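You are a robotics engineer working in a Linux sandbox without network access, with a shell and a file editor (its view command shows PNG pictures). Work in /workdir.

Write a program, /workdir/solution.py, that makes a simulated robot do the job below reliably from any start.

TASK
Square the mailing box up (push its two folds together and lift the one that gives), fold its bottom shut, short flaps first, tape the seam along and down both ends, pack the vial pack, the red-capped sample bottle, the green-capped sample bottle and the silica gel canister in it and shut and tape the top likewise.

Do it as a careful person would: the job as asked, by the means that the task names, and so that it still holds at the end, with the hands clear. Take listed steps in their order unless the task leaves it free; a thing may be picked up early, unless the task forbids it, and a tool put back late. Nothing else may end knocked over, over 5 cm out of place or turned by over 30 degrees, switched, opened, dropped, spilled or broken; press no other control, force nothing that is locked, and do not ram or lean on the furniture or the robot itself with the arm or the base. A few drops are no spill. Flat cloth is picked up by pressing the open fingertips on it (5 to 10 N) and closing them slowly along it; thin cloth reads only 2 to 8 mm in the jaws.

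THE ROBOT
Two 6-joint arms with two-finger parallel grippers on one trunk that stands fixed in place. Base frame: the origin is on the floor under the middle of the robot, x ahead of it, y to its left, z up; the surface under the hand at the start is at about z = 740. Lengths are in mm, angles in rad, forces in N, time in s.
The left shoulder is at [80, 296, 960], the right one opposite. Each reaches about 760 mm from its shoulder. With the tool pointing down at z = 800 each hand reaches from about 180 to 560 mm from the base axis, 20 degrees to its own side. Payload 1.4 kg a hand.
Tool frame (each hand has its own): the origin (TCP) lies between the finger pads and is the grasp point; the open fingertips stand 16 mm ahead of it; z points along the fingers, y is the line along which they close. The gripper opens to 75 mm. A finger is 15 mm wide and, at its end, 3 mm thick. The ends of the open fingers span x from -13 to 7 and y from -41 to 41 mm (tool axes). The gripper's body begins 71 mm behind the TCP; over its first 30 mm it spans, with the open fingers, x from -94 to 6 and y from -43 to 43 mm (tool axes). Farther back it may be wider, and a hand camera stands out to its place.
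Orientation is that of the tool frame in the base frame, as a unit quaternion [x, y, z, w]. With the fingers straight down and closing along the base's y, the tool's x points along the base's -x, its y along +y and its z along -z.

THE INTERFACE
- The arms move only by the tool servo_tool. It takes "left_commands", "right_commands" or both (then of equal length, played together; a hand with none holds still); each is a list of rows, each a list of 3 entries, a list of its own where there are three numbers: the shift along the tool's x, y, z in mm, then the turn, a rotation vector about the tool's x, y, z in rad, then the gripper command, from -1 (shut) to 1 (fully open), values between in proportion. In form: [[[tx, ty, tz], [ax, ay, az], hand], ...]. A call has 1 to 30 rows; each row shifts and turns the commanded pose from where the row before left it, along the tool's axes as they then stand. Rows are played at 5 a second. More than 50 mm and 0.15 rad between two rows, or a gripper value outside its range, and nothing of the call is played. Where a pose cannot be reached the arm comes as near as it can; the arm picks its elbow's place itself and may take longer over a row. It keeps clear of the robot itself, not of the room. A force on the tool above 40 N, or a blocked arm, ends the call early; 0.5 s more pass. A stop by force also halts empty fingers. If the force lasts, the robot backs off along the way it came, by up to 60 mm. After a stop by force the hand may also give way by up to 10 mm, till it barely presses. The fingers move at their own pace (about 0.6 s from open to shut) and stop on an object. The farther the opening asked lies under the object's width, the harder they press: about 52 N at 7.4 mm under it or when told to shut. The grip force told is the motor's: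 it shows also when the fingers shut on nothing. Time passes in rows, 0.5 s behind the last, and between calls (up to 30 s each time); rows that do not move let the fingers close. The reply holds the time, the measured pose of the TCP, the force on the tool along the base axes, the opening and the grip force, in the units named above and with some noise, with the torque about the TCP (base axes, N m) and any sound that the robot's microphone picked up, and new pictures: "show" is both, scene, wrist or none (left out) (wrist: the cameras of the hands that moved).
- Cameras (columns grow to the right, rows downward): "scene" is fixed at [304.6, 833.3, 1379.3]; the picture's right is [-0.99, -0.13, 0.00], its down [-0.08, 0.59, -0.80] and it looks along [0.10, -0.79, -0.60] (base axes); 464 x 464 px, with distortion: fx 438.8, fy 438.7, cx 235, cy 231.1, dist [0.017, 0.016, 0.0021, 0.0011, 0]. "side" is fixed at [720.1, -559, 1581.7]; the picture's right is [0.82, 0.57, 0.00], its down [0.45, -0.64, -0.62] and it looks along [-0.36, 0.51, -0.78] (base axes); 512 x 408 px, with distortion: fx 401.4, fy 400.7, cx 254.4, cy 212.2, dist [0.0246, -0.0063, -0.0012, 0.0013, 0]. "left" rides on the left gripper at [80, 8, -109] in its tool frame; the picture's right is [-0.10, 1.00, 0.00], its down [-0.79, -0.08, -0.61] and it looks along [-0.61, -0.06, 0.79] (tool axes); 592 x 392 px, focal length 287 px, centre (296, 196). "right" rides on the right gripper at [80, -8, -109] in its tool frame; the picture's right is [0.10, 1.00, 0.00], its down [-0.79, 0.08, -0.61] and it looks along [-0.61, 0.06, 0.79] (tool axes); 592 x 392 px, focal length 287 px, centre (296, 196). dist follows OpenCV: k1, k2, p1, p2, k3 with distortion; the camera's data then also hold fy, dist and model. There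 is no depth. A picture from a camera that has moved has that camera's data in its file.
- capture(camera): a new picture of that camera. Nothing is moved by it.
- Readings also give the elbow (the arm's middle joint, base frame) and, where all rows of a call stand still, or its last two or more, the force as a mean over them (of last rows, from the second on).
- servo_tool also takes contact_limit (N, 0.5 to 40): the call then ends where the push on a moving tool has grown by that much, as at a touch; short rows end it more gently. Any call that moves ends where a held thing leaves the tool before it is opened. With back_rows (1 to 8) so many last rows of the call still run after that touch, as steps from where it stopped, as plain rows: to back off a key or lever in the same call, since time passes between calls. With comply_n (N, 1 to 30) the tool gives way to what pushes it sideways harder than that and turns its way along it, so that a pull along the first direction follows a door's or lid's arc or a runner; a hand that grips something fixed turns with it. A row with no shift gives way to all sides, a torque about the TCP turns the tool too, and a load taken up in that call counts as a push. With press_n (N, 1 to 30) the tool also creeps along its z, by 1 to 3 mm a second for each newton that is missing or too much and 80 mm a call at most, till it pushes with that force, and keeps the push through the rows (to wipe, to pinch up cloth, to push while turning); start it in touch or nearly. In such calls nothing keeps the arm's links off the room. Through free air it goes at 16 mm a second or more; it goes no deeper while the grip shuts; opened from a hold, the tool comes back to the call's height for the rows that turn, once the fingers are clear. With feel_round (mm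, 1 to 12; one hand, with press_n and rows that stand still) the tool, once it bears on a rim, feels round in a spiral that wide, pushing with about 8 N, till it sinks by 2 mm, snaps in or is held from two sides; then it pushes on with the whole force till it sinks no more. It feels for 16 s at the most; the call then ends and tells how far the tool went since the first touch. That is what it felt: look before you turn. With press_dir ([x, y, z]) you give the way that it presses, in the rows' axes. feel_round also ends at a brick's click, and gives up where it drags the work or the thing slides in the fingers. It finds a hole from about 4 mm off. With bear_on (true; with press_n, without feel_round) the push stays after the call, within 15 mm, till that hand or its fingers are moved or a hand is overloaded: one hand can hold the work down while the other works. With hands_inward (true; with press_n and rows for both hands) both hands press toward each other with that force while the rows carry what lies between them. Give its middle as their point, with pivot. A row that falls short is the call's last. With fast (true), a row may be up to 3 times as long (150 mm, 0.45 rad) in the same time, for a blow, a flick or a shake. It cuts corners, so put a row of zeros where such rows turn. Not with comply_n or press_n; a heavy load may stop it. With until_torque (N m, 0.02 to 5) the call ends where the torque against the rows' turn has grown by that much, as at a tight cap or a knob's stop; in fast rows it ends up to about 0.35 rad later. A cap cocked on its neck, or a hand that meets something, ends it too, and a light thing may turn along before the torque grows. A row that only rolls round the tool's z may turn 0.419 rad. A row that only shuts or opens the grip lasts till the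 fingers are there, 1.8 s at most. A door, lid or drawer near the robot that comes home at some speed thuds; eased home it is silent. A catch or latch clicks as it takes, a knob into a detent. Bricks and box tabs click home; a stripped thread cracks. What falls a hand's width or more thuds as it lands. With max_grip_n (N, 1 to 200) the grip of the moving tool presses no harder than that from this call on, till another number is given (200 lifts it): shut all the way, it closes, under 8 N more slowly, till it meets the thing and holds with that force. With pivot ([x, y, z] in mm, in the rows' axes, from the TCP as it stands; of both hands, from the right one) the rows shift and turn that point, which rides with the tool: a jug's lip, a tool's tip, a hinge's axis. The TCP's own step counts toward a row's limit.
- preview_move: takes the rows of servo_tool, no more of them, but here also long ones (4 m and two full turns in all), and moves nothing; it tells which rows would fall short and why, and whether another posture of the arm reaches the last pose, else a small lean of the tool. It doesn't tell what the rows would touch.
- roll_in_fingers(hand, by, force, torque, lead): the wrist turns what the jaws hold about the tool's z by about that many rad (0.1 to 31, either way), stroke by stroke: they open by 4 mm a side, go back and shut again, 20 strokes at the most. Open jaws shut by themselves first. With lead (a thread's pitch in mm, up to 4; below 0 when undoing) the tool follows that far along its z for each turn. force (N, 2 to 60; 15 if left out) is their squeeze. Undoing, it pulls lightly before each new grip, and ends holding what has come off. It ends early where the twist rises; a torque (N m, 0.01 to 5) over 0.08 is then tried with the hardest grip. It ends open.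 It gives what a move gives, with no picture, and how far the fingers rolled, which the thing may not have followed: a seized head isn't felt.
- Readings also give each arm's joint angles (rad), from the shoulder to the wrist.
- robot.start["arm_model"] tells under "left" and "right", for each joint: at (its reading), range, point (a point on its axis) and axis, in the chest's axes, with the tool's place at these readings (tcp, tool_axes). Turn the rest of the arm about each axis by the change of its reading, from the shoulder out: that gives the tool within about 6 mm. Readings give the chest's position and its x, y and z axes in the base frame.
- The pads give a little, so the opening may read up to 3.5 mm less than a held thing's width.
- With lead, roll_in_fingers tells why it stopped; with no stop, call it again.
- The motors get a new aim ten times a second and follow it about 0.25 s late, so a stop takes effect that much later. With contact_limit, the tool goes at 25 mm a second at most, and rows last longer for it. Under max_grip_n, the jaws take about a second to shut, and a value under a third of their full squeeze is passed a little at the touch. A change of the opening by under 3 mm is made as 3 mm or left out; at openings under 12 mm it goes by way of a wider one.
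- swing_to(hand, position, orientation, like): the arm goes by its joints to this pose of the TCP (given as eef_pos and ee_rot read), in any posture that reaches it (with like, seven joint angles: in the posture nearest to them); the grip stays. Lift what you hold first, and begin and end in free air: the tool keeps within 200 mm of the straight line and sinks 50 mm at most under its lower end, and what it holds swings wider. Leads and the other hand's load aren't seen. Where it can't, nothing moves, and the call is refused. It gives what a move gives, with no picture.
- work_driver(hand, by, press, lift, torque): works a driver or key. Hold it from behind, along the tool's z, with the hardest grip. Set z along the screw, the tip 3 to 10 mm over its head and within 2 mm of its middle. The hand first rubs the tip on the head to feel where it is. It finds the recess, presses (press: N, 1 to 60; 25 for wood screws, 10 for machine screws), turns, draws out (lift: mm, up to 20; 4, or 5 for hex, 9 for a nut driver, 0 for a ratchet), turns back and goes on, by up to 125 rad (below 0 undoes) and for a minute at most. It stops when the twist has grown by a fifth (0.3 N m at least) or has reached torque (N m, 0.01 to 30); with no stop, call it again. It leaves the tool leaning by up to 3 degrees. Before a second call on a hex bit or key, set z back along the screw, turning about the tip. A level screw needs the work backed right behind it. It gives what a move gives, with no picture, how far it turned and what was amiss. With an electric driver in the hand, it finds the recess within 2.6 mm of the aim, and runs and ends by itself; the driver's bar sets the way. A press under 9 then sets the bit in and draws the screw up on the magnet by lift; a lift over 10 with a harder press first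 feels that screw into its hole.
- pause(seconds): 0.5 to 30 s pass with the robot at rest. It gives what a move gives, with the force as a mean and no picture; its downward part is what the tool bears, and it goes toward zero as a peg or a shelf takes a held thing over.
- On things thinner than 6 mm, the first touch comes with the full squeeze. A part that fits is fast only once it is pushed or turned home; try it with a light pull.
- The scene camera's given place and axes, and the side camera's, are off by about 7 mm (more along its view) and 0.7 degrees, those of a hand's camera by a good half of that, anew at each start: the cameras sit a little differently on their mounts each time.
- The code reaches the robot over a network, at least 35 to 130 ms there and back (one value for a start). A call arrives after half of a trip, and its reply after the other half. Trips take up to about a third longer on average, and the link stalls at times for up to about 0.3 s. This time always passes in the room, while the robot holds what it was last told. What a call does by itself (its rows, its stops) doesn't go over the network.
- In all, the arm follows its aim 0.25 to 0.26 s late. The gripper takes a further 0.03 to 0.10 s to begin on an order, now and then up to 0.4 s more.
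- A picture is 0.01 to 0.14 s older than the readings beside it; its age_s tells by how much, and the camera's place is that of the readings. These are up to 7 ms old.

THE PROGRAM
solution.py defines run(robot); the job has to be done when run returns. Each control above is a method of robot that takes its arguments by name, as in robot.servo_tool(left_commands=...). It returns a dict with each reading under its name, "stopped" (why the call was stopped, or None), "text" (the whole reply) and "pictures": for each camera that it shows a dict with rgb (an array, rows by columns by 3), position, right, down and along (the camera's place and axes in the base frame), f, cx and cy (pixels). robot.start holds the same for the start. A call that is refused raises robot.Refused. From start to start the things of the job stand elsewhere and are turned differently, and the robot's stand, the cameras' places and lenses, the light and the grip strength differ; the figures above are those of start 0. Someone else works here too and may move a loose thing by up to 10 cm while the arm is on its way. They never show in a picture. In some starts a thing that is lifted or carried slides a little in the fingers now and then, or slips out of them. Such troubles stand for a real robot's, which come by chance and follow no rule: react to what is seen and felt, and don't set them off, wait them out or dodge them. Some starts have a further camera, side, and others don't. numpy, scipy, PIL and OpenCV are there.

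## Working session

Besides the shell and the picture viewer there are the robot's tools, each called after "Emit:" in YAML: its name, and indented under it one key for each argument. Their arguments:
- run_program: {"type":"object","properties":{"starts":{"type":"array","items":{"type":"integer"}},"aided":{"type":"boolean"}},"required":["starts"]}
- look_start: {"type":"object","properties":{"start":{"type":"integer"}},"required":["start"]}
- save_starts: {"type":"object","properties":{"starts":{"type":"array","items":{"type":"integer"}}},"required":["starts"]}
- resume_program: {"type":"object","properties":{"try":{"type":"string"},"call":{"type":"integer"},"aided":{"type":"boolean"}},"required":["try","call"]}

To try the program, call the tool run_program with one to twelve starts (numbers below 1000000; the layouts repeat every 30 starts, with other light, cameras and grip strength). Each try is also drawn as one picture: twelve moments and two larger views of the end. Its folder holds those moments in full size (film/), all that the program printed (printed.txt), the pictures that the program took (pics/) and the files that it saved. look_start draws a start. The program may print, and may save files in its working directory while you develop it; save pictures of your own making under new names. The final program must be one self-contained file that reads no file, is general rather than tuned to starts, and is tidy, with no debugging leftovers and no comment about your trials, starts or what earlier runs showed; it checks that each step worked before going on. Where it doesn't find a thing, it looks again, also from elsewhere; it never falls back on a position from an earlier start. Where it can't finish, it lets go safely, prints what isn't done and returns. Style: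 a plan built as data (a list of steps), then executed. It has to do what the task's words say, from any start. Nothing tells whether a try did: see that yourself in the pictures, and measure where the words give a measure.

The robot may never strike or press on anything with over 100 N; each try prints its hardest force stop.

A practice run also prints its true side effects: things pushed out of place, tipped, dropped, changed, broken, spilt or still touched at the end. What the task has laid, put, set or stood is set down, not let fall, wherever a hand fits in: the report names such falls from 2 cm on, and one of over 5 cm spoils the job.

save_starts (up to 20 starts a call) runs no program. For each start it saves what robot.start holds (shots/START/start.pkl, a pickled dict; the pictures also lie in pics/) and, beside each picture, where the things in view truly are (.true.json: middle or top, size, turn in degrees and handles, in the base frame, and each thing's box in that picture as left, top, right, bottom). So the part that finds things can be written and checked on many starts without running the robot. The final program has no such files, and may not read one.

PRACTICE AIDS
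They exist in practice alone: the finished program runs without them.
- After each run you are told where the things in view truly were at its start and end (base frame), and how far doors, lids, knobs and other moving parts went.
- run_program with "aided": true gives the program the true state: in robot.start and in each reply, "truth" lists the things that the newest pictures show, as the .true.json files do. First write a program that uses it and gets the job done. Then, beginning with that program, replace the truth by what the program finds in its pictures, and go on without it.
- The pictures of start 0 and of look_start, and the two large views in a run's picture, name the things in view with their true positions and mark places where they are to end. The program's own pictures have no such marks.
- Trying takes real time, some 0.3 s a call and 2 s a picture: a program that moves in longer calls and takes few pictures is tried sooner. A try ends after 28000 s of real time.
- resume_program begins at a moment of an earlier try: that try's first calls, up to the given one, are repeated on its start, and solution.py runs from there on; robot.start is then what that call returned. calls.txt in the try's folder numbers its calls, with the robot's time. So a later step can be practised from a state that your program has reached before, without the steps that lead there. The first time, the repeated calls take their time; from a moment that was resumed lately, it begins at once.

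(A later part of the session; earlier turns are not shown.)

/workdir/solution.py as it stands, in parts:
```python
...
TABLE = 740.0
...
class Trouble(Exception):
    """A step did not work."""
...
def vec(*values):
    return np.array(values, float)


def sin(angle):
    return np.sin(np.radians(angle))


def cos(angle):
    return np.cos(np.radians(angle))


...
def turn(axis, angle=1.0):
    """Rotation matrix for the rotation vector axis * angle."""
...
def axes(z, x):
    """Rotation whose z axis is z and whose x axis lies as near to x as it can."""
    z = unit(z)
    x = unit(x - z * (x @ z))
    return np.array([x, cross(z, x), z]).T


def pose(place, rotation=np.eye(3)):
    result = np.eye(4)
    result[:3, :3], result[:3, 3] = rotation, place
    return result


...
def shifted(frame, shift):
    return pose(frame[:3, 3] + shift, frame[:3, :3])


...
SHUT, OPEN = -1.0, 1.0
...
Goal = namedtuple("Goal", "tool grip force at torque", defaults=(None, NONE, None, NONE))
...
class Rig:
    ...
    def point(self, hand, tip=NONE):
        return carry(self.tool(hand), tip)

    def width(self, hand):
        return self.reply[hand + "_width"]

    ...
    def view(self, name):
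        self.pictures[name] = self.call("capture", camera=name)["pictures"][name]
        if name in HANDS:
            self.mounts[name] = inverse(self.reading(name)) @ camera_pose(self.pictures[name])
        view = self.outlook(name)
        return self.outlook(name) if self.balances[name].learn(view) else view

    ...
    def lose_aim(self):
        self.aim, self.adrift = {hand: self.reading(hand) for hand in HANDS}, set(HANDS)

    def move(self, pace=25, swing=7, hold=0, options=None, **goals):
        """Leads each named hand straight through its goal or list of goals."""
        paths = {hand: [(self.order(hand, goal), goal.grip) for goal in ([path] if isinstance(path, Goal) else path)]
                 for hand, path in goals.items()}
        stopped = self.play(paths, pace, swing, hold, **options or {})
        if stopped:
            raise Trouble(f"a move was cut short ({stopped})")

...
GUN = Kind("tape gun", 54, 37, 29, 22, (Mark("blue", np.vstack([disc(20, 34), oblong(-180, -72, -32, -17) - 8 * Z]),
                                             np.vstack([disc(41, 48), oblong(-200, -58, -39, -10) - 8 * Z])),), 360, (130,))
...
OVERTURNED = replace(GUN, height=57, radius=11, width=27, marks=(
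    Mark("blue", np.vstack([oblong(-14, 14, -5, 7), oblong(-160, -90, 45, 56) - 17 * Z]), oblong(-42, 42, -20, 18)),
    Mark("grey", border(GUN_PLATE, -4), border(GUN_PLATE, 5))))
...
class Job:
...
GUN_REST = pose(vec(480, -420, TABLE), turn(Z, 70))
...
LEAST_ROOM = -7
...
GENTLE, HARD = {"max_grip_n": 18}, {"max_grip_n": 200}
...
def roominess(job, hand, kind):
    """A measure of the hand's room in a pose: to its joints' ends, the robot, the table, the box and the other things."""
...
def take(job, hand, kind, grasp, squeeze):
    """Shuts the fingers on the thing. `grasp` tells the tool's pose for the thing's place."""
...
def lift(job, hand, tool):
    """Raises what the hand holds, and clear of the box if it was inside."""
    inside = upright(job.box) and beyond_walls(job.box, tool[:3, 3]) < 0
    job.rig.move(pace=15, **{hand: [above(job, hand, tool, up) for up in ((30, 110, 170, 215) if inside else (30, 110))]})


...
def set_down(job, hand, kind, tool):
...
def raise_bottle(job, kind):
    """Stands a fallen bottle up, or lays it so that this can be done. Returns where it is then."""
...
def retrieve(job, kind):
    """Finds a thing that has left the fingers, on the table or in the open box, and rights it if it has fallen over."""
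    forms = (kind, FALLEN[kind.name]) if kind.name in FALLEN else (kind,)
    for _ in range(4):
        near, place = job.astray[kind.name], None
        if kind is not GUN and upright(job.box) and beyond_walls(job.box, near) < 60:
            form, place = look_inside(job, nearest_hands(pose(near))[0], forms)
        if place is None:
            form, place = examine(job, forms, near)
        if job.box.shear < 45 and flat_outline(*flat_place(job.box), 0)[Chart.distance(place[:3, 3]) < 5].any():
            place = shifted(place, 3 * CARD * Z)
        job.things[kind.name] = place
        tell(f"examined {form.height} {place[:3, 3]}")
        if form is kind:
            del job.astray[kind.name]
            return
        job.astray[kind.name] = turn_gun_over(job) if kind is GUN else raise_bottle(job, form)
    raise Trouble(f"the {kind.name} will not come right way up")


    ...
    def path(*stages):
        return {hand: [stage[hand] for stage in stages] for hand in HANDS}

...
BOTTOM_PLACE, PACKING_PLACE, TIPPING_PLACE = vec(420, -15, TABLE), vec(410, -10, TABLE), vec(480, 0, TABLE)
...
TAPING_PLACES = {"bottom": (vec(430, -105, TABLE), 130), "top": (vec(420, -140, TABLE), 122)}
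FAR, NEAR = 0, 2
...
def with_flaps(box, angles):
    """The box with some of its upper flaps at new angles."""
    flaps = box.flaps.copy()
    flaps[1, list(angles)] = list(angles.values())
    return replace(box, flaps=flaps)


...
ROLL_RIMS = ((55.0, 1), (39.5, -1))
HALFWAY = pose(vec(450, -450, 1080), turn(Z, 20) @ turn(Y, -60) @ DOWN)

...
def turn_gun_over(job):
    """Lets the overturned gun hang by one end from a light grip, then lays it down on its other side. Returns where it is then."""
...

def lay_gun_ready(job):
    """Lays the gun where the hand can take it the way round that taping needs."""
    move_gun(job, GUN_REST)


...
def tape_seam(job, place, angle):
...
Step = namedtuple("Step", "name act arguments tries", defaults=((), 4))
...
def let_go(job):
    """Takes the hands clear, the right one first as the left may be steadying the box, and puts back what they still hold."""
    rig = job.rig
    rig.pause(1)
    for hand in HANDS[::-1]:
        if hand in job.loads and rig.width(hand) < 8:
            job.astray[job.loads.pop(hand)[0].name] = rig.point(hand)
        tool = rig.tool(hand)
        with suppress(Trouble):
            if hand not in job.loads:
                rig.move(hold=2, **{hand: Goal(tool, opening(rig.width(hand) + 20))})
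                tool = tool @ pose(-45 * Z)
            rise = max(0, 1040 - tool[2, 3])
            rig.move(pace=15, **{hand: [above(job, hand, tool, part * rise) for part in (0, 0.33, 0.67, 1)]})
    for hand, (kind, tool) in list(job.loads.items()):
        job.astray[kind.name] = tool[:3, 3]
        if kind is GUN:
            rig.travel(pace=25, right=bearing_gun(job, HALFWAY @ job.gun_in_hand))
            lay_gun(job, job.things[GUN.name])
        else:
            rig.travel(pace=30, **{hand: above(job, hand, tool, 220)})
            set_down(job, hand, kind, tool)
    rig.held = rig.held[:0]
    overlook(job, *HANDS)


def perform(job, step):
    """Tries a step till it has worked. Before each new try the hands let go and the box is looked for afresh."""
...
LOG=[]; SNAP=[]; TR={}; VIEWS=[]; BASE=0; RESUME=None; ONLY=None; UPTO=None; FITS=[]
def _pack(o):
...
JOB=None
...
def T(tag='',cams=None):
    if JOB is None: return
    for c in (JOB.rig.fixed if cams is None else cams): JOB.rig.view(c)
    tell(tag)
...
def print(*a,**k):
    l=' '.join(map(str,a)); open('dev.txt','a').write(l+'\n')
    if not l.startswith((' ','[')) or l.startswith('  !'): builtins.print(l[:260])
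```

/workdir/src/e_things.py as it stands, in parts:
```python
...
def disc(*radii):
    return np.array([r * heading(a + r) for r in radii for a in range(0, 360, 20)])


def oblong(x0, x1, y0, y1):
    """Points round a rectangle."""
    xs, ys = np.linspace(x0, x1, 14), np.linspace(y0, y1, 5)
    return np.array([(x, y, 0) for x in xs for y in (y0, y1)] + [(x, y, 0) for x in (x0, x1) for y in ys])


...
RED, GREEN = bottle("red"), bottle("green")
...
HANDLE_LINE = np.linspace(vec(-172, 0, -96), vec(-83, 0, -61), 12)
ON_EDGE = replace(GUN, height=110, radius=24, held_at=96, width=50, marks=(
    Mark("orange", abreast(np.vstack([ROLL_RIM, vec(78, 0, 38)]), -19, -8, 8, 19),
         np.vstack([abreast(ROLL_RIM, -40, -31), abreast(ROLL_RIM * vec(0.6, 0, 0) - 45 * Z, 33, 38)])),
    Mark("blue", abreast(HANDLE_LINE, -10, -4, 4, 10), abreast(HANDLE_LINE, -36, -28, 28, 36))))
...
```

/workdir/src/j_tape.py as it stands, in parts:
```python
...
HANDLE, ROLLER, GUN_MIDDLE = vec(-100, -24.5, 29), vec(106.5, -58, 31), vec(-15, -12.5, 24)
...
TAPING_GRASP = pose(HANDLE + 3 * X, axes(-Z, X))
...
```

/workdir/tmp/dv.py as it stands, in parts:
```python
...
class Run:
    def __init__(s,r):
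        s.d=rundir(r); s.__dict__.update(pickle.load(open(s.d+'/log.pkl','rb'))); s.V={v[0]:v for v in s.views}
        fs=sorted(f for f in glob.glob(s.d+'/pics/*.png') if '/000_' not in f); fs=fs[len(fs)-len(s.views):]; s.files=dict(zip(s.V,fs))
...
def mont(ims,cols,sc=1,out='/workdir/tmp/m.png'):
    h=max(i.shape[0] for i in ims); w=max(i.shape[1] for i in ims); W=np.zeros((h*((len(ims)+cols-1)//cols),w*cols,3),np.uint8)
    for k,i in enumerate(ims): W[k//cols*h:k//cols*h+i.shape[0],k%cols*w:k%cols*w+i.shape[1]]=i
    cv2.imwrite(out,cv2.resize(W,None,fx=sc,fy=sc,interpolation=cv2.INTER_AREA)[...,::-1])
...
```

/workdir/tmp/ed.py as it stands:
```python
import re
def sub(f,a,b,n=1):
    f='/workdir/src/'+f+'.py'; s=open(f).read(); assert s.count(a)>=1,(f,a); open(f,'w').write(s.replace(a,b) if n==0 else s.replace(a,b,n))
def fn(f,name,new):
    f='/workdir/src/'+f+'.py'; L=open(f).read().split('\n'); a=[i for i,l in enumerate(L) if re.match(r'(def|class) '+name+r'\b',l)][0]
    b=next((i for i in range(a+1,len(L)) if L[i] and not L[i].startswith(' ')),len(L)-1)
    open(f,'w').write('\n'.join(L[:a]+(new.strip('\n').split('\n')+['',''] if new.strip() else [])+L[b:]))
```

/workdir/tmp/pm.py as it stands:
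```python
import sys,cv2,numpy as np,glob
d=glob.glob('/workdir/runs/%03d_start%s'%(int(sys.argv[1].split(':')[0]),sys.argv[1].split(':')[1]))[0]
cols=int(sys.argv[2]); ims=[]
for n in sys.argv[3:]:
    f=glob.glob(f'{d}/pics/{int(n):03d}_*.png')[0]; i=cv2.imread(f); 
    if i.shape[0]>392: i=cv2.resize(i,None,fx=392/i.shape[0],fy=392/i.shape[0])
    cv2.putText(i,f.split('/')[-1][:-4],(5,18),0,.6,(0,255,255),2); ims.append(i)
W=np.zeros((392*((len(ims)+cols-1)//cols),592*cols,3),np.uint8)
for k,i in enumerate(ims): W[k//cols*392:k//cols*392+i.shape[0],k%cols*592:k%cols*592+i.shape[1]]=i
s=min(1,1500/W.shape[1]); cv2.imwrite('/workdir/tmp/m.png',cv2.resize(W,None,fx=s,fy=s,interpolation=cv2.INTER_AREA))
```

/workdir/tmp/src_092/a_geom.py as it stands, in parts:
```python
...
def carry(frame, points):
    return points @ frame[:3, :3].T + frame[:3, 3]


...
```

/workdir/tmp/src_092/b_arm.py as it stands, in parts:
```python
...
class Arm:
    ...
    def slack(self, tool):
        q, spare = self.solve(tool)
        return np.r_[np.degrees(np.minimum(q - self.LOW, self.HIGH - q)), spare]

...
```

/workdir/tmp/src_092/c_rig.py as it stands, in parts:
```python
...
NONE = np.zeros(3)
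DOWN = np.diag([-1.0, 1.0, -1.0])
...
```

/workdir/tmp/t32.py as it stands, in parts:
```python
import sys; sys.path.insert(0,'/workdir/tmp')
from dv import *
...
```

```bash
cd /workdir && cat > tmp/e1.py <<'E'
import sys; sys.path.insert(0,'/workdir/tmp')
from ed import *
sub('e_things','held_at=96, width=50','held_at=96, width=52')
sub('j_tape','''def lay_gun_ready(job):''','''def tip_gun_over(job):
    """Carries the gun, which stands on its edge, to beside its rest and tips it onto its plate. Returns where it is then."""
    room, grip = roominess(job, "right", ON_EDGE), vec(-15, 0, ON_EDGE.held_at)
    holds = [pose(grip, axes(-Z * cos(lean) - Y * sin(lean), X)) for lean in range(0, 36, 5)]
    hold = max(holds, key=lambda hold: min(room(job.things[GUN.name] @ hold), 10))
    if room(job.things[GUN.name] @ hold) < LEAST_ROOM:
        raise Trouble("there is no way to take the gun where it stands")
    lift(job, "right", take(job, "right", ON_EDGE, lambda place: place @ hold, HARD))
    tell("lifted")
    set_down(job, "right", ON_EDGE, TIPPING_PLACE @ holds[0])
    tell("stood")
    push = [Goal(TIPPING_PLACE @ shifted(holds[0], vec(0, -out, up)), OPEN) for out, up in ((0, 45), (0, 16), (85, 28), (85, 70))]
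    job.rig.move(pace=10, right=push)
    tell("tipped")
    return GUN_REST[:3, 3]


def lay_gun_ready(job):''')
sub('j_tape','''HALFWAY = pose(''','''TIPPING_PLACE = pose(vec(420, -405, TABLE), turn(Z, 90))
HALFWAY = pose(''')
sub('g_arrange','''        job.astray[kind.name] = turn_gun_over(job) if kind is GUN else raise_bottle(job, form)
''','''        if kind is GUN:
            job.astray[kind.name] = turn_gun_over(job) if form is OVERTURNED else tip_gun_over(job)
        else:
            job.astray[kind.name] = raise_bottle(job, form)
''')
E
python3 tmp/e1.py; cat > exp/r162.py <<'E'

BASE=200
def recover(job):
    rig=job.rig; rig.reply=rig.robot.start; rig.lose_aim()
    job.astray[GUN.name]=rig.point('right')
    first=[True]
    def act(job):
        if first: first.pop(); job.shapes += [with_flaps(job.box, {FAR: far, NEAR: near}) for far in (50, 90) for near in (50, 90)]; raise Trouble('slipped')
        SNAP.append((BASE+len(LOG)-1,'bottom: tape the seam',_pack(job),dict(TR))); tell('recovered')
        if FULL: tape_seam(job,*TAPING_PLACES[FULL])
    perform(job,Step('gun',act,(),3)); T('end')
FULL=None
_tell=tell
def tell(tag=''):
    t=TR.get('blue tape gun',{}); builtins.print(BASE+len(LOG)-1,tag,t.get('centre'),t.get('yaw'),t.get('tilt'),t.get('handles'),JOB.rig.point('right').round(),JOB.rig.width('right'))
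    if tag in('lifted','stood','tipped'): JOB.rig.view('right')
E
./bd run=92:162 "from=bottom: tape" x=exp/r162.py only=recover; tail -c 100 solution.py; sed -i 's/^BASE=191$/BASE=200/' solution.py; tail -c 30 solution.py
```

```text
resume 092_start162 191 bottom: tape the seam | 191 394.7 s capture
UR8BZQAAAAAAAjAR0aWx0lEsAjApmb290X3RvcF96lF2UKEdAhyAAAAAAAEdAj2gAAAAAAGVq/AEAAEs4dXWHlC4='
BASE=191
GVq/AEAAEs4dXWHlC4='
BASE=200
```

Emit:
resume_program:
  try: "092_start162"
  call: 200
  aided: true

```text
start 162: the program ran to its end; ended at 490 s after 44 calls; force stops 0; side effects: none; picture: runs/093_start162/film.png
truly, at the start (base frame, mm): mailing box middle [439.0, 11.0, 742.0], turned -92.0 degrees; vial pack middle [480.0, 272.0, 759.0], turned 146.0 degrees; mailing box inside top [395.0, 13.0, 828.0], turned -92.0 degrees; red-capped sample bottle middle [606.0, -317.0, 775.0], turned -116.0 degrees; green-capped sample bottle middle [626.0, 257.0, 775.0], turned -30.0 degrees; silica gel canister middle [587.0, 182.0, 761.0], turned 165.0 degrees; mailing box back bottom flap middle [339.0, -155.0, 752.0], turned to 0.0 degrees (shut 90.0, open 0.0); mailing box right bottom flap middle [341.0, -190.0, 745.0], turned to -0.0 degrees (shut 90.0, open 0.0); mailing box front bottom flap middle [346.0, 15.0, 742.0], turned to 0.0 degrees (shut 90.0, open 0.0); mailing box left bottom flap middle [351.0, 50.0, 749.0], turned to 0.0 degrees (shut 90.0, open 0.0); mailing box back wall middle [433.0, -159.0, 752.0], turned to 178.0 degrees (shut 90.0, open 0.0); mailing box right wall middle [431.0, -194.0, 745.0], turned to 2.0 degrees (shut 90.0, open 0.0); mailing box left wall middle [441.0, 46.0, 749.0], turned to 2.0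 degrees (shut 90.0, open 0.0); mailing box back top flap middle [526.0, -163.0, 752.0], turned to 0.0 degrees (shut 90.0, open 0.0); mailing box right top flap middle [521.0, -197.0, 745.0], turned to -0.0 degrees (shut 90.0, open 0.0); mailing box front top flap middle [533.0, 7.0, 742.0], turned to 0.0 degrees (shut 90.0, open 0.0)
truly, at the end (base frame, mm): mailing box middle [359.0, -153.0, 876.0], turned -50.0 degrees; vial pack middle [403.0, 323.0, 759.0], turned -177.0 degrees; mailing box inside top [425.0, -98.0, 921.0], turned -50.0 degrees; red-capped sample bottle middle [353.0, -326.0, 775.0], turned -129.0 degrees; silica gel canister middle [502.0, 420.0, 761.0], turned -168.0 degrees; mailing box front bottom flap middle [383.0, -133.0, 956.0], turned to 47.2 degrees (shut 90.0, open 0.0); mailing box right bottom flap middle [479.0, -160.0, 920.0], turned to 94.2 degrees (shut 90.0, open 0.0); mailing box right wall middle [506.0, -194.0, 876.0], turned to 87.7 degrees (shut 90.0, open 0.0); mailing box back bottom flap middle [472.0, -67.0, 956.0], turned to 47.3 degrees (shut 90.0, open 0.0); mailing box left bottom flap middle [376.0, -41.0, 921.0], turned to 93.5 degrees (shut 90.0, open 0.0); mailing box front top flap middle [359.0, -153.0, 783.0], turned to 0.9 degrees (shut 90.0, open 0.0); mailing box right top flap middle [505.0, -194.0, 787.0], turned to -0.0 degrees (shut 90.0, open 0.0); mailing box back wall middle [496.0, -47.0, 876.0], turned to 92.3 degrees (shut 90.0, open 0.0); mailing box left wall middle [350.0, -6.0, 876.0], turned to 87.7 degrees (shut 90.0, open 0.0); blue tape gun middle [535.0, -443.0, 769.0], turned 74.0 degrees; mailing box back top flap middle [496.0, -47.0, 783.0], turned to 0.1 degrees (shut 90.0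, open 0.0)
truly, parts that move: mailing box back bottom flap turns from 90 (shut) to 0 (open) degrees: 0 at the start, -15.1 to 81.1 on the way, 47.3 at the end; mailing box right bottom flap turns from 90 (shut) to 0 (open) degrees: -0 at the start, -0 to 154.8 on the way, 94.2 at the end; mailing box front bottom flap turns from 90 (shut) to 0 (open) degrees: 0 at the start, -0.8 to 80.9 on the way, 47.2 at the end; mailing box left bottom flap turns from 90 (shut) to 0 (open) degrees: 0 at the start, 0 to 153.9 on the way, 93.5 at the end; mailing box back wall turns from 90 (shut) to 0 (open) degrees: 178 at the start, 45 to 178 on the way, 92.3 at the end; mailing box right wall turns from 90 (shut) to 0 (open) degrees: 2 at the start, 2 to 135 on the way, 87.7 at the end; mailing box left wall turns from 90 (shut) to 0 (open) degrees: 2 at the start, 2 to 135 on the way, 87.7 at the end; mailing box back top flap turns from 90 (shut) to 0 (open) degrees: 0 at the start, 0 to 0.5 on the way, 0.1 at the end
  !stop 200 stopped in row 7 (right hand): the held thing left the tool; the commanded pose is now the measured one
gun: slipped
215 examined 110 [ 465.5 -525.9  740. ] [462.0, -558.0, 788.0] 84.0 90 [[451.0, -651.0, 769.0]] [ 400. -323. 1020.] 74.9
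218 look 130 0.98 [-2.7 -1.3 -0.5] [462.0, -558.0, 788.0] 84.0 90 [[451.0, -651.0, 769.0]] [ 463. -541.  968.] 74.9
224 lifted [464.0, -561.0, 881.0] 85.0 92 [[455.0, -654.0, 864.0]] [ 464. -546.  931.] 53.8
233 stood [419.0, -440.0, 789.0] 90.0 90 [[419.0, -534.0, 772.0]] [ 419. -419.  985.] 74.9
235 tipped [535.0, -443.0, 769.0] 74.0 0 [[527.0, -538.0, 769.0]] [ 505. -422.  907.] 74.9
242 examined 54 [ 533.5 -410.   740. ] [535.0, -443.0, 769.0] 74.0 0 [[527.0, -538.0, 769.0]] [ 388. -270. 1018.] 74.9
242 recovered [535.0, -443.0, 769.0] 74.0 0 [[527.0, -538.0, 769.0]] [ 388. -270. 1018.] 74.9
244 end [535.0, -443.0, 769.0] 74.0 0 [[527.0, -538.0, 769.0]] [ 388. -270. 1018.] 74.9
real 106 s 13 pics
```

```bash
cd /workdir && python3 - <<'E'
import sys; sys.path.insert(0,'/workdir/tmp')
from dv import *
for r in ('92:162','93:162'):
    R=Run(r); last=None
    for i,e in enumerate(R.log):
        for t in e[1].get('truth') or []:
            if 'red-c' in t['name'] and t['centre']!=last: print(r,i+R.base,t['centre'],t['tilt']); last=t['centre']
    print(R.job().things[RED.name][:3,3])
job=R.job()
for x,y,a in ((533,-410,74),(520,-400,74),(533,-390,74),(540,-400,80)):
    p=pose(vec(x,y,740),turn(Z,a)); print(x,y,a,job.rig.slack('right',Goal(p@TAPING_GRASP)),[round(job.rig.slack('right',Goal(p@pose(HANDLE-5*X,turn(Y,-l)@DOWN)))) for l in (0,10,20,30,40)],[round(job.rig.slack('right',Goal(p@TAPING_GRASP@pose(NONE,turn(Y,-l))))) for l in (0,12,24)])
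E
ls runs/093_start162/pics/*.png | tail -16 | xargs -n1 basename | tr '\n' ' '
```

```text
92:162 0 [606.0, -317.0, 775.0] 0
92:162 54 [606.0, -315.0, 775.0] 0
92:162 55 [599.0, -314.0, 884.0] 1
92:162 56 [360.0, -369.0, 888.0] 1
92:162 57 [359.0, -369.0, 884.0] 1
92:162 58 [362.0, -369.0, 792.0] 1
92:162 59 [362.0, -369.0, 775.0] 1
[ 365. -375.  740.]
93:162 200 [362.0, -369.0, 775.0] 0
93:162 235 [353.0, -326.0, 775.0] 0
[ 365. -375.  740.]
533 -410 74 19.718665673007422 [26, 22, 18, 7, -7] [20, 29, 32]
520 -400 74 30.93774623913512 [26, 23, 19, 14, 8] [31, 35, 31]
533 -390 74 28.861803767134106 [28, 24, 21, 16, 6] [29, 32, 29]
540 -400 80 5.0030151895006725 [22, 14, 3, -11, -27] [5, 17, 27]
246_left.png 249_right.png 251_right.png 253_right.png 256_right.png 264_right.png 273_right.png 275_right.png 278_right.png 280_right.png 282_right.png 283_scene.png 284_side.png 
```

```bash
cd /workdir && python3 tmp/pm.py 93:162 3 256 264 273 275 278 283; python3 - <<'E'
import sys; sys.path.insert(0,'/workdir/tmp')
from dv import *
R=Run('93:162')
for i,e in enumerate(R.log):
    if 225<=i+R.base<=238:
        t=[t for t in e[1].get('truth') or [] if 'red-c' in t['name']]
        print(i+R.base,e[0],e[1].get('right_eef_pos'),e[1].get('right_contact_force'),t and (t[0]['centre'],t[0]['yaw']),[l for l in e[1].get('text','').split('\n') if l.startswith('heard')])
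E
```

```text
225 capture None None ([362.0, -369.0, 775.0], -127.0) []
226 servo_tool [423.3, -429.0, 940.3] [5.7, -2.1, -2.8] ([362.0, -369.0, 775.0], -127.0) []
227 servo_tool [423.5, -428.9, 935.6] [2.8, -1.2, -3.3] ([362.0, -369.0, 775.0], -127.0) []
228 servo_tool [422.5, -428.5, 846.9] [-0.6, 0.9, -4.0] ([362.0, -369.0, 775.0], -127.0) []
229 servo_tool [423.2, -429.6, 837.6] [0.5, -1.6, 0.9] ([362.0, -369.0, 775.0], -127.0) []
230 servo_tool [424.0, -428.2, 838.0] [2.9, -2.6, 0.6] ([362.0, -369.0, 775.0], -127.0) []
231 servo_tool [424.8, -427.1, 837.4] [0.0, -2.3, 2.3] ([362.0, -369.0, 775.0], -127.0) []
232 servo_tool [427.3, -422.2, 838.4] [0.4, -1.4, 1.0] ([362.0, -369.0, 775.0], -127.0) []
233 servo_tool [425.1, -423.8, 987.3] [-4.2, 1.8, -2.9] ([362.0, -369.0, 775.0], -127.0) []
234 capture None None ([362.0, -369.0, 775.0], -127.0) []
235 servo_tool [511.1, -426.0, 910.0] [-3.4, 1.5, -1.6] ([353.0, -326.0, 775.0], -129.0) []
236 capture None None ([353.0, -326.0, 775.0], -129.0) []
237 servo_tool [335.2, -501.6, 1025.7] [1.9, -3.4, 1.3] ([353.0, -326.0, 775.0], -129.0) []
238 capture None None ([353.0, -326.0, 775.0], -129.0) []
```

View /workdir/tmp/m.png

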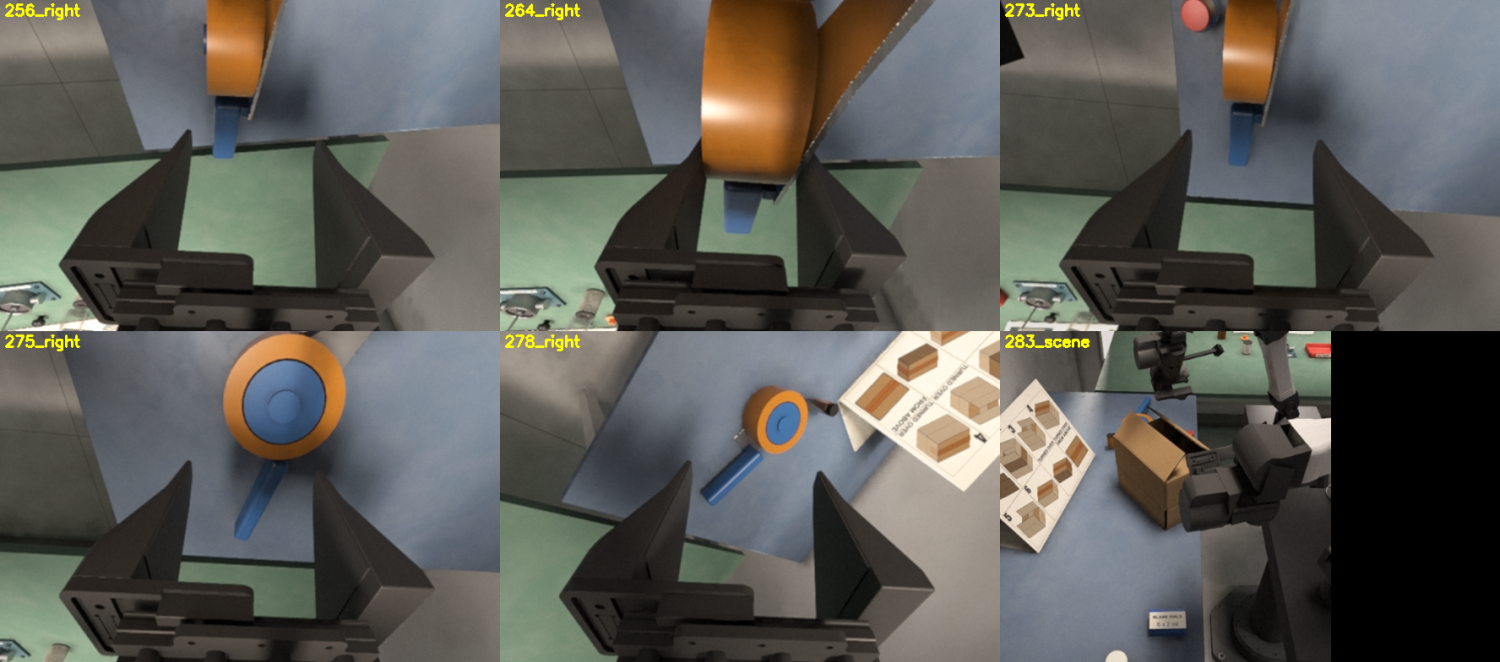

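```bash
cd /workdir && python3 - <<'E'
import sys; sys.path.insert(0,'/workdir/tmp')
from dv import *
ims=[]; seen=set()
for d in sorted(glob.glob('runs/08[4-9]*')+glob.glob('runs/092*'))[::-1]:
    s=int(d.split('start')[1])
    if s%30 in seen or not os.path.exists(d+'/log.pkl'): continue
    try: job=Run(f"{int(d[5:8])}:{s}").job()
    except Exception as e: continue
    if job.table is None: continue
    seen.add(s%30)
    im=np.dstack([job.table*160]*3).astype(np.uint8)
    for core,a,c in (((533,-410),74,(255,0,0)),((480,-420),70,(0,255,0))):
        g=pose(vec(*core,740),turn(Z,a))
        for p in carry(g,np.vstack([disc(55),disc(12)+ROLLER,oblong(-185,-60,-35,-13)])): im[int(p[0]/5),int((p[1]+800)/5)]=c
    im=cv2.resize(im[40:170,10:150][::-1,::-1],None,fx=2,fy=2,interpolation=0); cv2.putText(im,str(s%30),(5,20),0,.7,(255,255,0),2); ims.append(im)
mont(ims,6,0.9)
E
```

```text
(no output)
```

View /workdir/tmp/m.png

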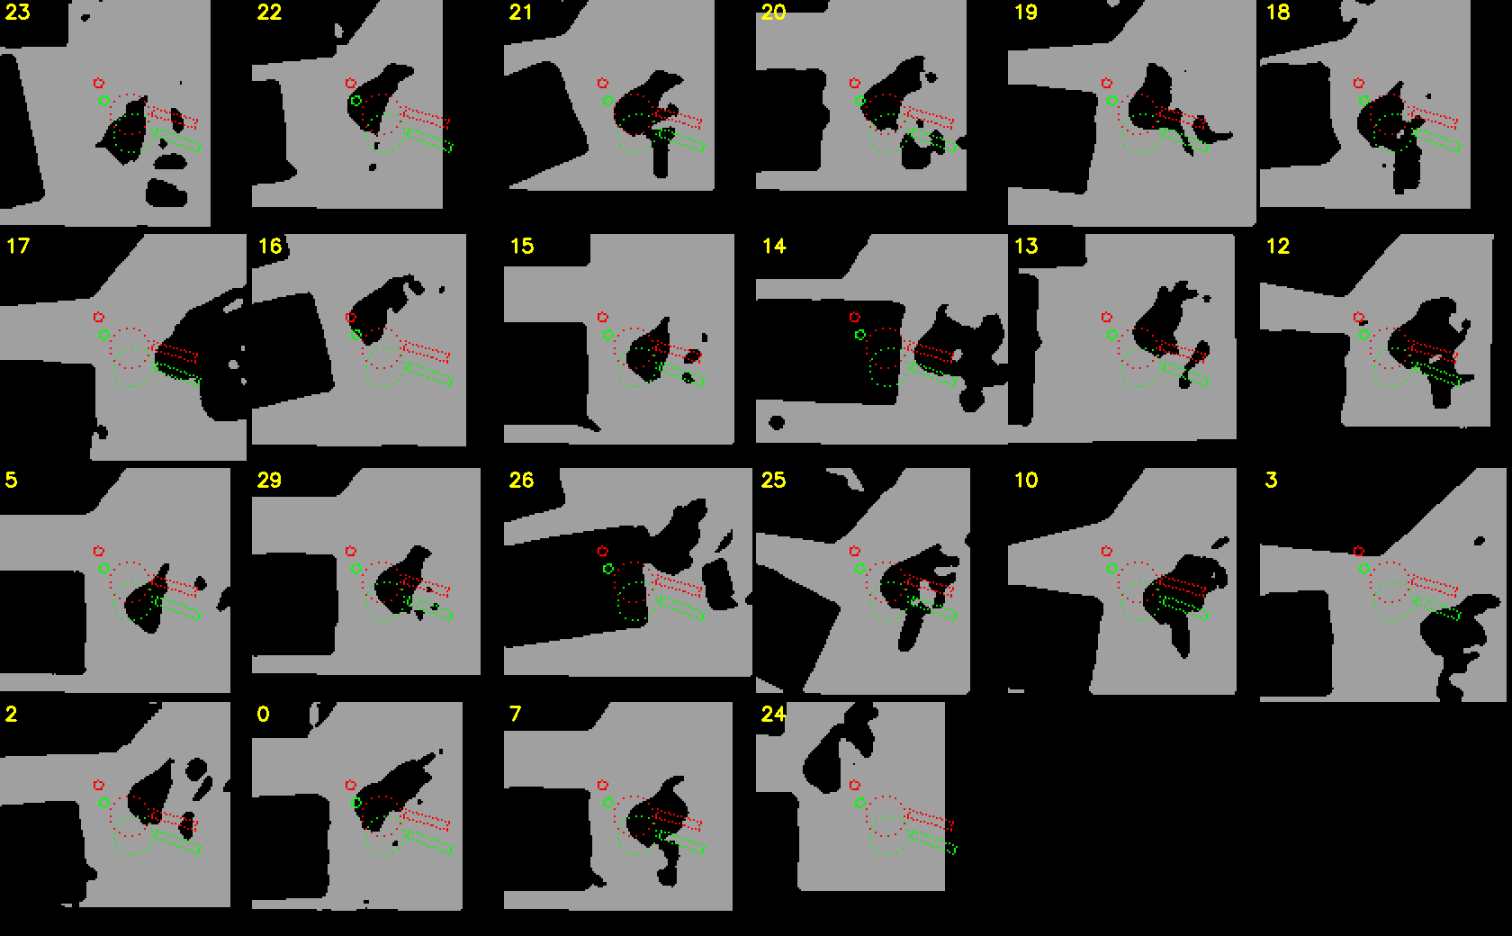

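```bash
cd /workdir && sed -i 's/TIPPING_PLACE = pose(vec(420, -405, TABLE)/TIPPING_PLACE = pose(vec(415, -420, TABLE)/; s/(85, 28), (85, 70)/(80, 28), (80, 70)/' src/j_tape.py && sed 's/^FULL=None/FULL="top"/; s/perform(job,Step(.gun.,act,(),3)); T/perform(job,Step("gun",act,(),3)); perform(job,PLAN[-1]); T/' exp/r162.py > exp/r172.py && echo 'VERB=False' >> exp/r172.py && ./bd run=92:172 "from=top: tape" x=exp/r172.py only=recover; sed -i 's/^BASE=464$/BASE=474/' solution.py; tail -c 12 solution.py; cat src/h_box.py
```

```text
resume 092_start172 464 top: tape the seam | 464 922.9 s capture
u'
BASE=474
# ---------------------------------------------------------------- squaring the box and standing it up

SQUARE_ENOUGH, FOLDING_ANGLE = 78, 109
BOTTOM_PLACE, PACKING_PLACE, TIPPING_PLACE = vec(420, -15, TABLE), vec(410, -10, TABLE), vec(480, 0, TABLE)


def square_up(job):
    """The left hand stops one fold. The right pushes the other toward it and lifts it, well past square, as card springs back."""
    if job.box.shear > SQUARE_ENOUGH:
        return
    flat = job.box.shear < 8
    if flat and job.attempt:
        place_flat_box(job)
    rig, (centre, angle) = job.rig, flat_place(job.box)
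    along, slant, most = heading(angle), (40, 48, 34)[job.attempt % 3], 27 + 3 * min(job.attempt, 1)
    job.shapes += [replace(job.box, shear=shear) for shear in (2.2, 30.0, 60.0, 88.0)]

    def leaning(lean):
        return axes(along * sin(lean) - Z * cos(lean), cross(along, Z))

    def stop(force, off=0, up=0):
        return touching(centre - (208 + off) * along + up * Z, leaning(slant), TIP, SHUT, force * along - min(9, force) * Z)

    def span():
        return norm(rig.point("right", TIP - 37.5 * Y) - rig.point("left", TIP))

    def push(force, off=0, up=0):
        return touching(centre + (202 + off) * along + up * Z, leaning(-12), TIP - 37.5 * Y, OPEN, -force * along + np.sign(up - 1) * Z * (force > 0))

    def cradle(shear, press=0, lift=0, up=0):
        """One finger on the upper wall and one behind the fold press it toward the short wall's foot and swing it on."""
        wall = along * cos(shear) + Z * sin(shear)
        point = centre - (38 - max(0, shear - 85) / 3) * along + (2 * CARD + up) * Z + SHORT * wall
        return touching(point, leaning(-12), TIP + 37.5 * Y, OPEN, lift * (Z * cos(shear) - along * sin(shear)) - press * wall)

    def raise_fold(*stages):
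        goals = [cradle(shear, press, 3.5) for shear, press in stages]
        rig.move(pace=10, left=[stop(-goal.force @ along) for goal in goals], right=goals)

    def demand(condition, trouble):
        if not condition:
            rig.move(pace=10, left=[stop(7), stop(0, 20), stop(0, 20, 90)], right=[push(7), push(0, 20), push(0, 20, 90)])
            raise Trouble(trouble)

    if flat:
        rig.travel(left=stop(0, 15, 130), right=push(0, 25, 130))
        rig.move(left=stop(0, 15, 40), right=push(0, 25, 40))
        rig.move(pace=8, hold=1, left=stop(0, 15, -8), right=push(0, 25, -4))
        rig.move(pace=8, hold=1, right=push(5, -15))
        tell(f"stop {rig.point('left', TIP) - centre} {rig.point('right', TIP) - centre}")
        centre, at_first = centre + along * ((rig.point("left", TIP) - centre) @ along + 203), span()
        for force in (10, 19, most):
            rig.move(pace=12, left=stop(force), right=push(force))
            demand(span() > at_first - 20, "a finger has slipped over its fold")
        rig.move(pace=6, hold=3, left=stop(most), right=push(most, -1, 28))
        raise_fold((20, 20), (30, 14), (45, 10))
        tell(f"span {span()-at_first:.0f}")
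        demand(span() < at_first - 14, "the fold did not give")
    else:
        rig.travel(left=stop(0, 15, 130), right=cradle(job.box.shear, up=70))
        rig.move(pace=10, hold=1, left=stop(0, 15, -8), right=[cradle(job.box.shear, up=20), cradle(job.box.shear)])
        centre = centre - 18 * along
    raise_fold(*[(shear, 8) for shear in range(30, 106, 15) if shear > (45 if flat else job.box.shear)])
    rig.move(pace=10, left=stop(0), right=cradle(105, 8, 2))
    rig.move(pace=15, left=[stop(0, 30, 25), stop(0, 65, 130), stop(0, 90, 230)])
    overlook(job, "left")
    rig.move(pace=10, right=[cradle(shear, 4, 4) for shear in (115, 125, 135, 142)])
    rig.pause(5)
    tell("over")
    rig.move(pace=10, right=[cradle(shear) for shear in range(135, 89, -15)] + [cradle(88, up=45)])
    overlook(job, "right")
    job.box = replace(job.box, shear=88.0)
    look(job, looseness(25, 8, 15))
    if job.box.shear <= SQUARE_ENOUGH:
        raise Trouble("the box has not come up square")


def pinch_card(job):
    job.rig.set_grip("left", SHUT, **HARD)
    if not 1 < job.rig.width("left") < 8:
        raise Trouble("the fingers missed the flap")


def stand_up(job, place):
    """Pinches the upper flap at the near end and tips the box up onto its far end."""
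    if upright(job.box):
        return
    rig, box = job.rig, job.box
    standing = upright_box(place, FOLDING_ANGLE, np.array([box.flaps[0], np.zeros(4)]))
    job.shapes.append(standing)
    half = WALL_HEIGHTS[0] / 2 + (FLAP if box.flaps[0, 0] < 45 else 3)
    start, first = level(box.middle, TABLE), azimuth(-box.frame[:3, 2])
    pinch = axes(heading(-32), heading(58))

    def at(tip, pitch, up=0, back=0, grip=None):
        frame = turn(Z, first + wrap(FOLDING_ANGLE - 90 - first) * tip / 90) @ turn(Y, tip)
        middle = start + (place - start) * tip / 90 + (half * sin(tip) + 87 * cos(tip) + up) * Z
        return touching(middle + frame @ vec(-111, 20, 85), frame @ turn(Y, pitch) @ pinch, back * Z, grip)

    rig.travel(left=at(0, 22, 80, 55, 0.0))
    rig.move(left=at(0, 22, 0, 55))
    rig.move(pace=10, hold=1, left=at(0, 22, 5))
    pinch_card(job)
    rig.move(pace=15, swing=6, left=[at(tip, max(5, 22 - tip / 2), 15) for tip in range(15, 91, 15)])
    rig.move(pace=6, hold=1, left=at(90, 2.5, -3))
    rig.set_grip("left", 0.0)
    rig.move(pace=15, left=at(90, 0, 20, 70))
    overlook(job, *HANDS)
    job.box = standing
    look(job, looseness(25, 10, 5, upper=[8] * 4))
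    if not upright(job.box):
        raise Trouble("the box has not come upright")


def lid(box):
    """The frame on the upright box's top: x along the seam toward the left hand, y toward the robot."""
    return pose(box.middle + WALL_HEIGHTS[0] / 2 * Z, box.frame[:3, :3])


def stands_at(box, place, angle, shift, swing):
    """Whether the upright box stands within that shift and swing of a place and an angle."""
    return norm(level(box.middle - place)) < shift and abs(wrap(azimuth(box.frame[:3, 0]) - angle)) < swing


def on_box(job, point, rotation, tip, grip=None, force=NONE):
    """Like touching, but in the axes of the box's top."""
    frame = lid(job.box)
    return touching(carry(frame, point), frame[:3, :3] @ rotation, tip, grip, frame[:3, :3] @ force)


def face_robot(job):
    """Slides the taped box to where both hands reach its end walls."""
    for _ in range(5):
        frame = lid(job.box)
        centre, angle = frame[:3, 3] + 2 * Z, azimuth(frame[:3, 0])
        if stands_at(job.box, TIPPING_PLACE, 90, 22, 7):
            return
        after = level(TIPPING_PLACE, centre[2])
        slide(job, centre, after, 90 - angle, {hand: 85 * SIDE[hand] * frame[:3, 0] + 15 * frame[:3, 1] for hand in HANDS}, 5)
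        overlook(job, *HANDS)
        job.box = upright_box(after, 90, job.box.flaps)
        look(job, looseness(25, 10))
    raise Trouble("the box will not slide into place")


def tip_over(job):
    """Lifts the box between two fingertips, off its middle, so that it swings onto its side with the open end nearest."""
    if not upright(job.box):
        return
    face_robot(job)
    rig, frame = job.rig, lid(job.box)
    start, first = carry(frame, vec(0, 60, -50)), azimuth(frame[:3, 0])
    top, end, back = level(start, 990) + 20 * X, level(start, 884) + 35 * X, heading(first + 90)
    lying = Box(pose(level(end, TABLE + CARD + SHORT / 2), axes(back, cross(Z, back))), 90.0, job.box.flaps[::-1])
    job.shapes += [job.box, lying]

    def both(*stages):
        return {hand: [at(hand, *stage) for stage in stages] for hand in HANDS}

    def at(hand, point, roll, force=0, gap=0):
        inward, way = -SIDE[hand] * heading(first), heading(first - 90) * cos(50) - Z * sin(50)
        rotation = axes(way * cos(78) + inward * sin(78), -way) @ turn(Z, SIDE[hand] * (128 - roll))
        return touching(point - (124.5 + gap) * inward, rotation, TIP, SHUT, force * inward + 0.6 * Z * (force > 0))

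    rig.travel(**{hand: at(hand, start + 110 * Z, 0, 0, 40) for hand in HANDS})
    rig.move(pace=20, **both((start, 0, 0, 30)))
    rig.settle(**{hand: at(hand, start, 0, 0, 10) for hand in HANDS})
    rig.move(pace=8, hold=1, **both((start, 0, 11)))
    rig.move(pace=8, swing=4.5, hold=3, **both((top, 75, 11)))
    tell("top")
    rig.move(pace=8, swing=4.5, hold=1, **both((end, 90, 11)))
    rig.move(pace=10, **both((end, 90, 0, 30), (end + 110 * Z, 90, 0, 40)))
    overlook(job, *HANDS)
    job.box = lying
    look(job, looseness(25, 10, 5))
    if upright(job.box):
        raise Trouble("the box has not tipped over")
```

Emit:
resume_program:
  try: "092_start172"
  call: 474
  aided: true

```text
start 172: the program ran to its end; ended at 1255 s after 166 calls; force stops 0; side effects: none; picture: runs/094_start172/film.png
truly, at the start (base frame, mm): mailing box middle [458.0, 144.0, 742.0], turned -86.0 degrees; vial pack middle [572.0, 382.0, 759.0], turned 10.0 degrees; mailing box inside top [414.0, 141.0, 828.0], turned -86.0 degrees; red-capped sample bottle middle [357.0, -192.0, 775.0], turned 11.0 degrees; green-capped sample bottle middle [359.0, 326.0, 775.0], turned -171.0 degrees; silica gel canister middle [475.0, 359.0, 761.0], turned -99.0 degrees; mailing box back bottom flap middle [376.0, -32.0, 752.0], turned to 0.0 degrees (shut 90.0, open 0.0); mailing box back wall middle [470.0, -25.0, 752.0], turned to 178.0 degrees (shut 90.0, open 0.0); mailing box front bottom flap middle [364.0, 137.0, 742.0], turned to 0.0 degrees (shut 90.0, open 0.0); mailing box left bottom flap middle [366.0, 173.0, 749.0], turned to 0.0 degrees (shut 90.0, open 0.0); mailing box left wall middle [456.0, 179.0, 749.0], turned to 2.0 degrees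 (shut 90.0, open 0.0); mailing box back top flap middle [563.0, -19.0, 752.0], turned to 0.0 degrees (shut 90.0, open 0.0); mailing box front top flap middle [552.0, 150.0, 742.0], turned to 0.0 degrees (shut 90.0, open 0.0); mailing box left top flap middle [545.0, 185.0, 749.0], turned to 0.0 degrees (shut 90.0, open 0.0)
truly, at the end (base frame, mm): mailing box middle [500.0, -78.0, 792.0], turned -58.0 degrees; vial pack middle [472.0, -98.0, 766.0], turned -58.0 degrees; blue tape gun middle [538.0, -426.0, 789.0], turned 75.0 degrees; mailing box right wall middle [494.0, -230.0, 792.0], turned to 87.8 degrees (shut 90.0, open 0.0); mailing box front top flap middle [471.0, -97.0, 869.0], turned to 53.5 degrees (shut 90.0, open 0.0); mailing box back top flap middle [386.0, -158.0, 869.0], turned to 53.4 degrees (shut 90.0, open 0.0); mailing box left top flap middle [387.0, -60.0, 835.0], turned to 95.7 degrees (shut 90.0, open 0.0); mailing box right top flap middle [469.0, -195.0, 838.0], turned to 92.0 degrees (shut 90.0, open 0.0); mailing box left wall middle [363.0, -24.0, 792.0], turned to 87.8 degrees (shut 90.0, open 0.0); mailing box back wall middle [357.0, -176.0, 792.0], turned to 92.2 degrees (shut 90.0, open 0.0); mailing box left bottom flap middle [387.0, -60.0, 745.0], turned to 89.7 degrees (shut 90.0, open 0.0)
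truly, parts that move: mailing box back bottom flap turns from 90 (shut) to 0 (open) degrees: 0 at the start, -15.9 to 90.4 on the way, 90 at the end; mailing box back wall turns from 90 (shut) to 0 (open) degrees: 178 at the start, 45 to 178 on the way, 92.2 at the end; mailing box front bottom flap turns from 90 (shut) to 0 (open) degrees: 0 at the start, -0.1 to 90.3 on the way, 90 at the end; mailing box left bottom flap turns from 90 (shut) to 0 (open) degrees: 0 at the start, 0 to 153.7 on the way, 89.7 at the end; mailing box left wall turns from 90 (shut) to 0 (open) degrees: 2 at the start, 2 to 135 on the way, 87.8 at the end; mailing box back top flap turns from 90 (shut) to 0 (open) degrees: 0 at the start, 0 to 90.3 on the way, 53.4 at the end; mailing box front top flap turns from 90 (shut) to 0 (open) degrees: 0 at the start, -15.1 to 90.4 on the way, 53.5 at the end; mailing box left top flap turns from 90 (shut) to 0 (open) degrees: 0 at the start, 0 to 157.4 on the way, 95.7 at the end
 ] [491.0, -579.0, 789.0] 91.0 90 [[492.0, -672.0, 772.0]] [ 400. -320. 1021.] 75.0
493 look 130 0.77 [6.6 0.2 0.8] [491.0, -579.0, 789.0] 91.0 90 [[492.0, -672.0, 772.0]] [ 493. -560.  968.] 75.0
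  !stop 498 stopped in row 6 (right hand): the held thing left the tool; the commanded pose is now the measured one
gun: a move was cut short (stopped in row 6 (right hand): the held thing left the tool; the commanded pose is now the measured one)
514 examined 110 [ 505.3 -544.3  740. ] [501.0, -577.0, 789.0] 91.0 90 [[503.0, -671.0, 772.0]] [ 418. -355. 1024.] 75.0
517 look 130 0.48 [ 2.6  1.3 -7.1] [501.0, -577.0, 789.0] 91.0 90 [[503.0, -671.0, 772.0]] [ 506. -560.  971.] 75.0
522 lifted [499.0, -576.0, 877.0] 89.0 96 [[495.0, -669.0, 860.0]] [ 497. -556.  929.] 56.0
531 stood [409.0, -454.0, 789.0] 89.0 90 [[408.0, -547.0, 769.0]] [ 415. -435.  983.] 75.0
533 tipped [523.0, -461.0, 769.0] 74.0 0 [[514.0, -556.0, 769.0]] [ 495. -436.  906.] 75.0
540 examined 54 [ 523.6 -424.2  740. ] [523.0, -461.0, 769.0] 74.0 0 [[514.0, -556.0, 769.0]] [ 388. -270. 1019.] 75.0
540 recovered [523.0, -461.0, 769.0] 74.0 0 [[514.0, -556.0, 769.0]] [ 388. -270. 1019.] 75.0
543 look 130 0.91 [-0.6 -0.2 -0.1] [523.0, -461.0, 769.0] 74.0 0 [[514.0, -556.0, 769.0]] [ 523. -424.  901.] 75.0
557 held [424.0, -479.0, 1024.0] -163.0 61 [[462.0, -449.0, 1106.0]] [ 452. -451. 1080.] 21.9
561 lane -5.9 seam -1.0 -0.000 roller 4.5 50 [587.0, -384.0, 929.0] 122.0 90 [[613.0, -425.0, 1011.0]] [ 606. -402.  992.] 21.9
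gun: the tape does not take on the far end
588 look 130 0.00 [-14.8   8.3 -15. ] [538.0, -426.0, 789.0] 75.0 90 [[514.0, -516.0, 772.0]] [ 519. -534.  901.] 74.7
595 look 130 0.00 [-15.9   5.9 -15. ] [538.0, -426.0, 789.0] 75.0 90 [[514.0, -516.0, 772.0]] [ 509. -480.  902.] 74.7
602 look 130 0.00 [-15.9   5.9 -15. ] [538.0, -426.0, 789.0] 75.0 90 [[514.0, -516.0, 772.0]] [ 509. -478.  901.] 74.7
609 look 130 0.00 [-16.    5.7 -15. ] [538.0, -426.0, 789.0] 75.0 90 [[514.0, -516.0, 772.0]] [ 509. -479.  901.] 74.7
616 look 130 0.00 [-15.9   5.8 -15. ] [538.0, -426.0, 789.0] 75.0 90 [[514.0, -516.0, 772.0]] [ 508. -479.  902.] 74.7
put the tape gun back: the tape gun does not stay where it was seen
put the tape gun back: the fingers do not hold the tape gun
put the tape gun back: the fingers do not hold the tape gun
put the tape gun back: the fingers do not hold the tape gun
640 end [538.0, -426.0, 789.0] 75.0 90 [[514.0, -516.0, 772.0]] [ 517. -470.  882.] 74.7
real 503 s 39 pics
```

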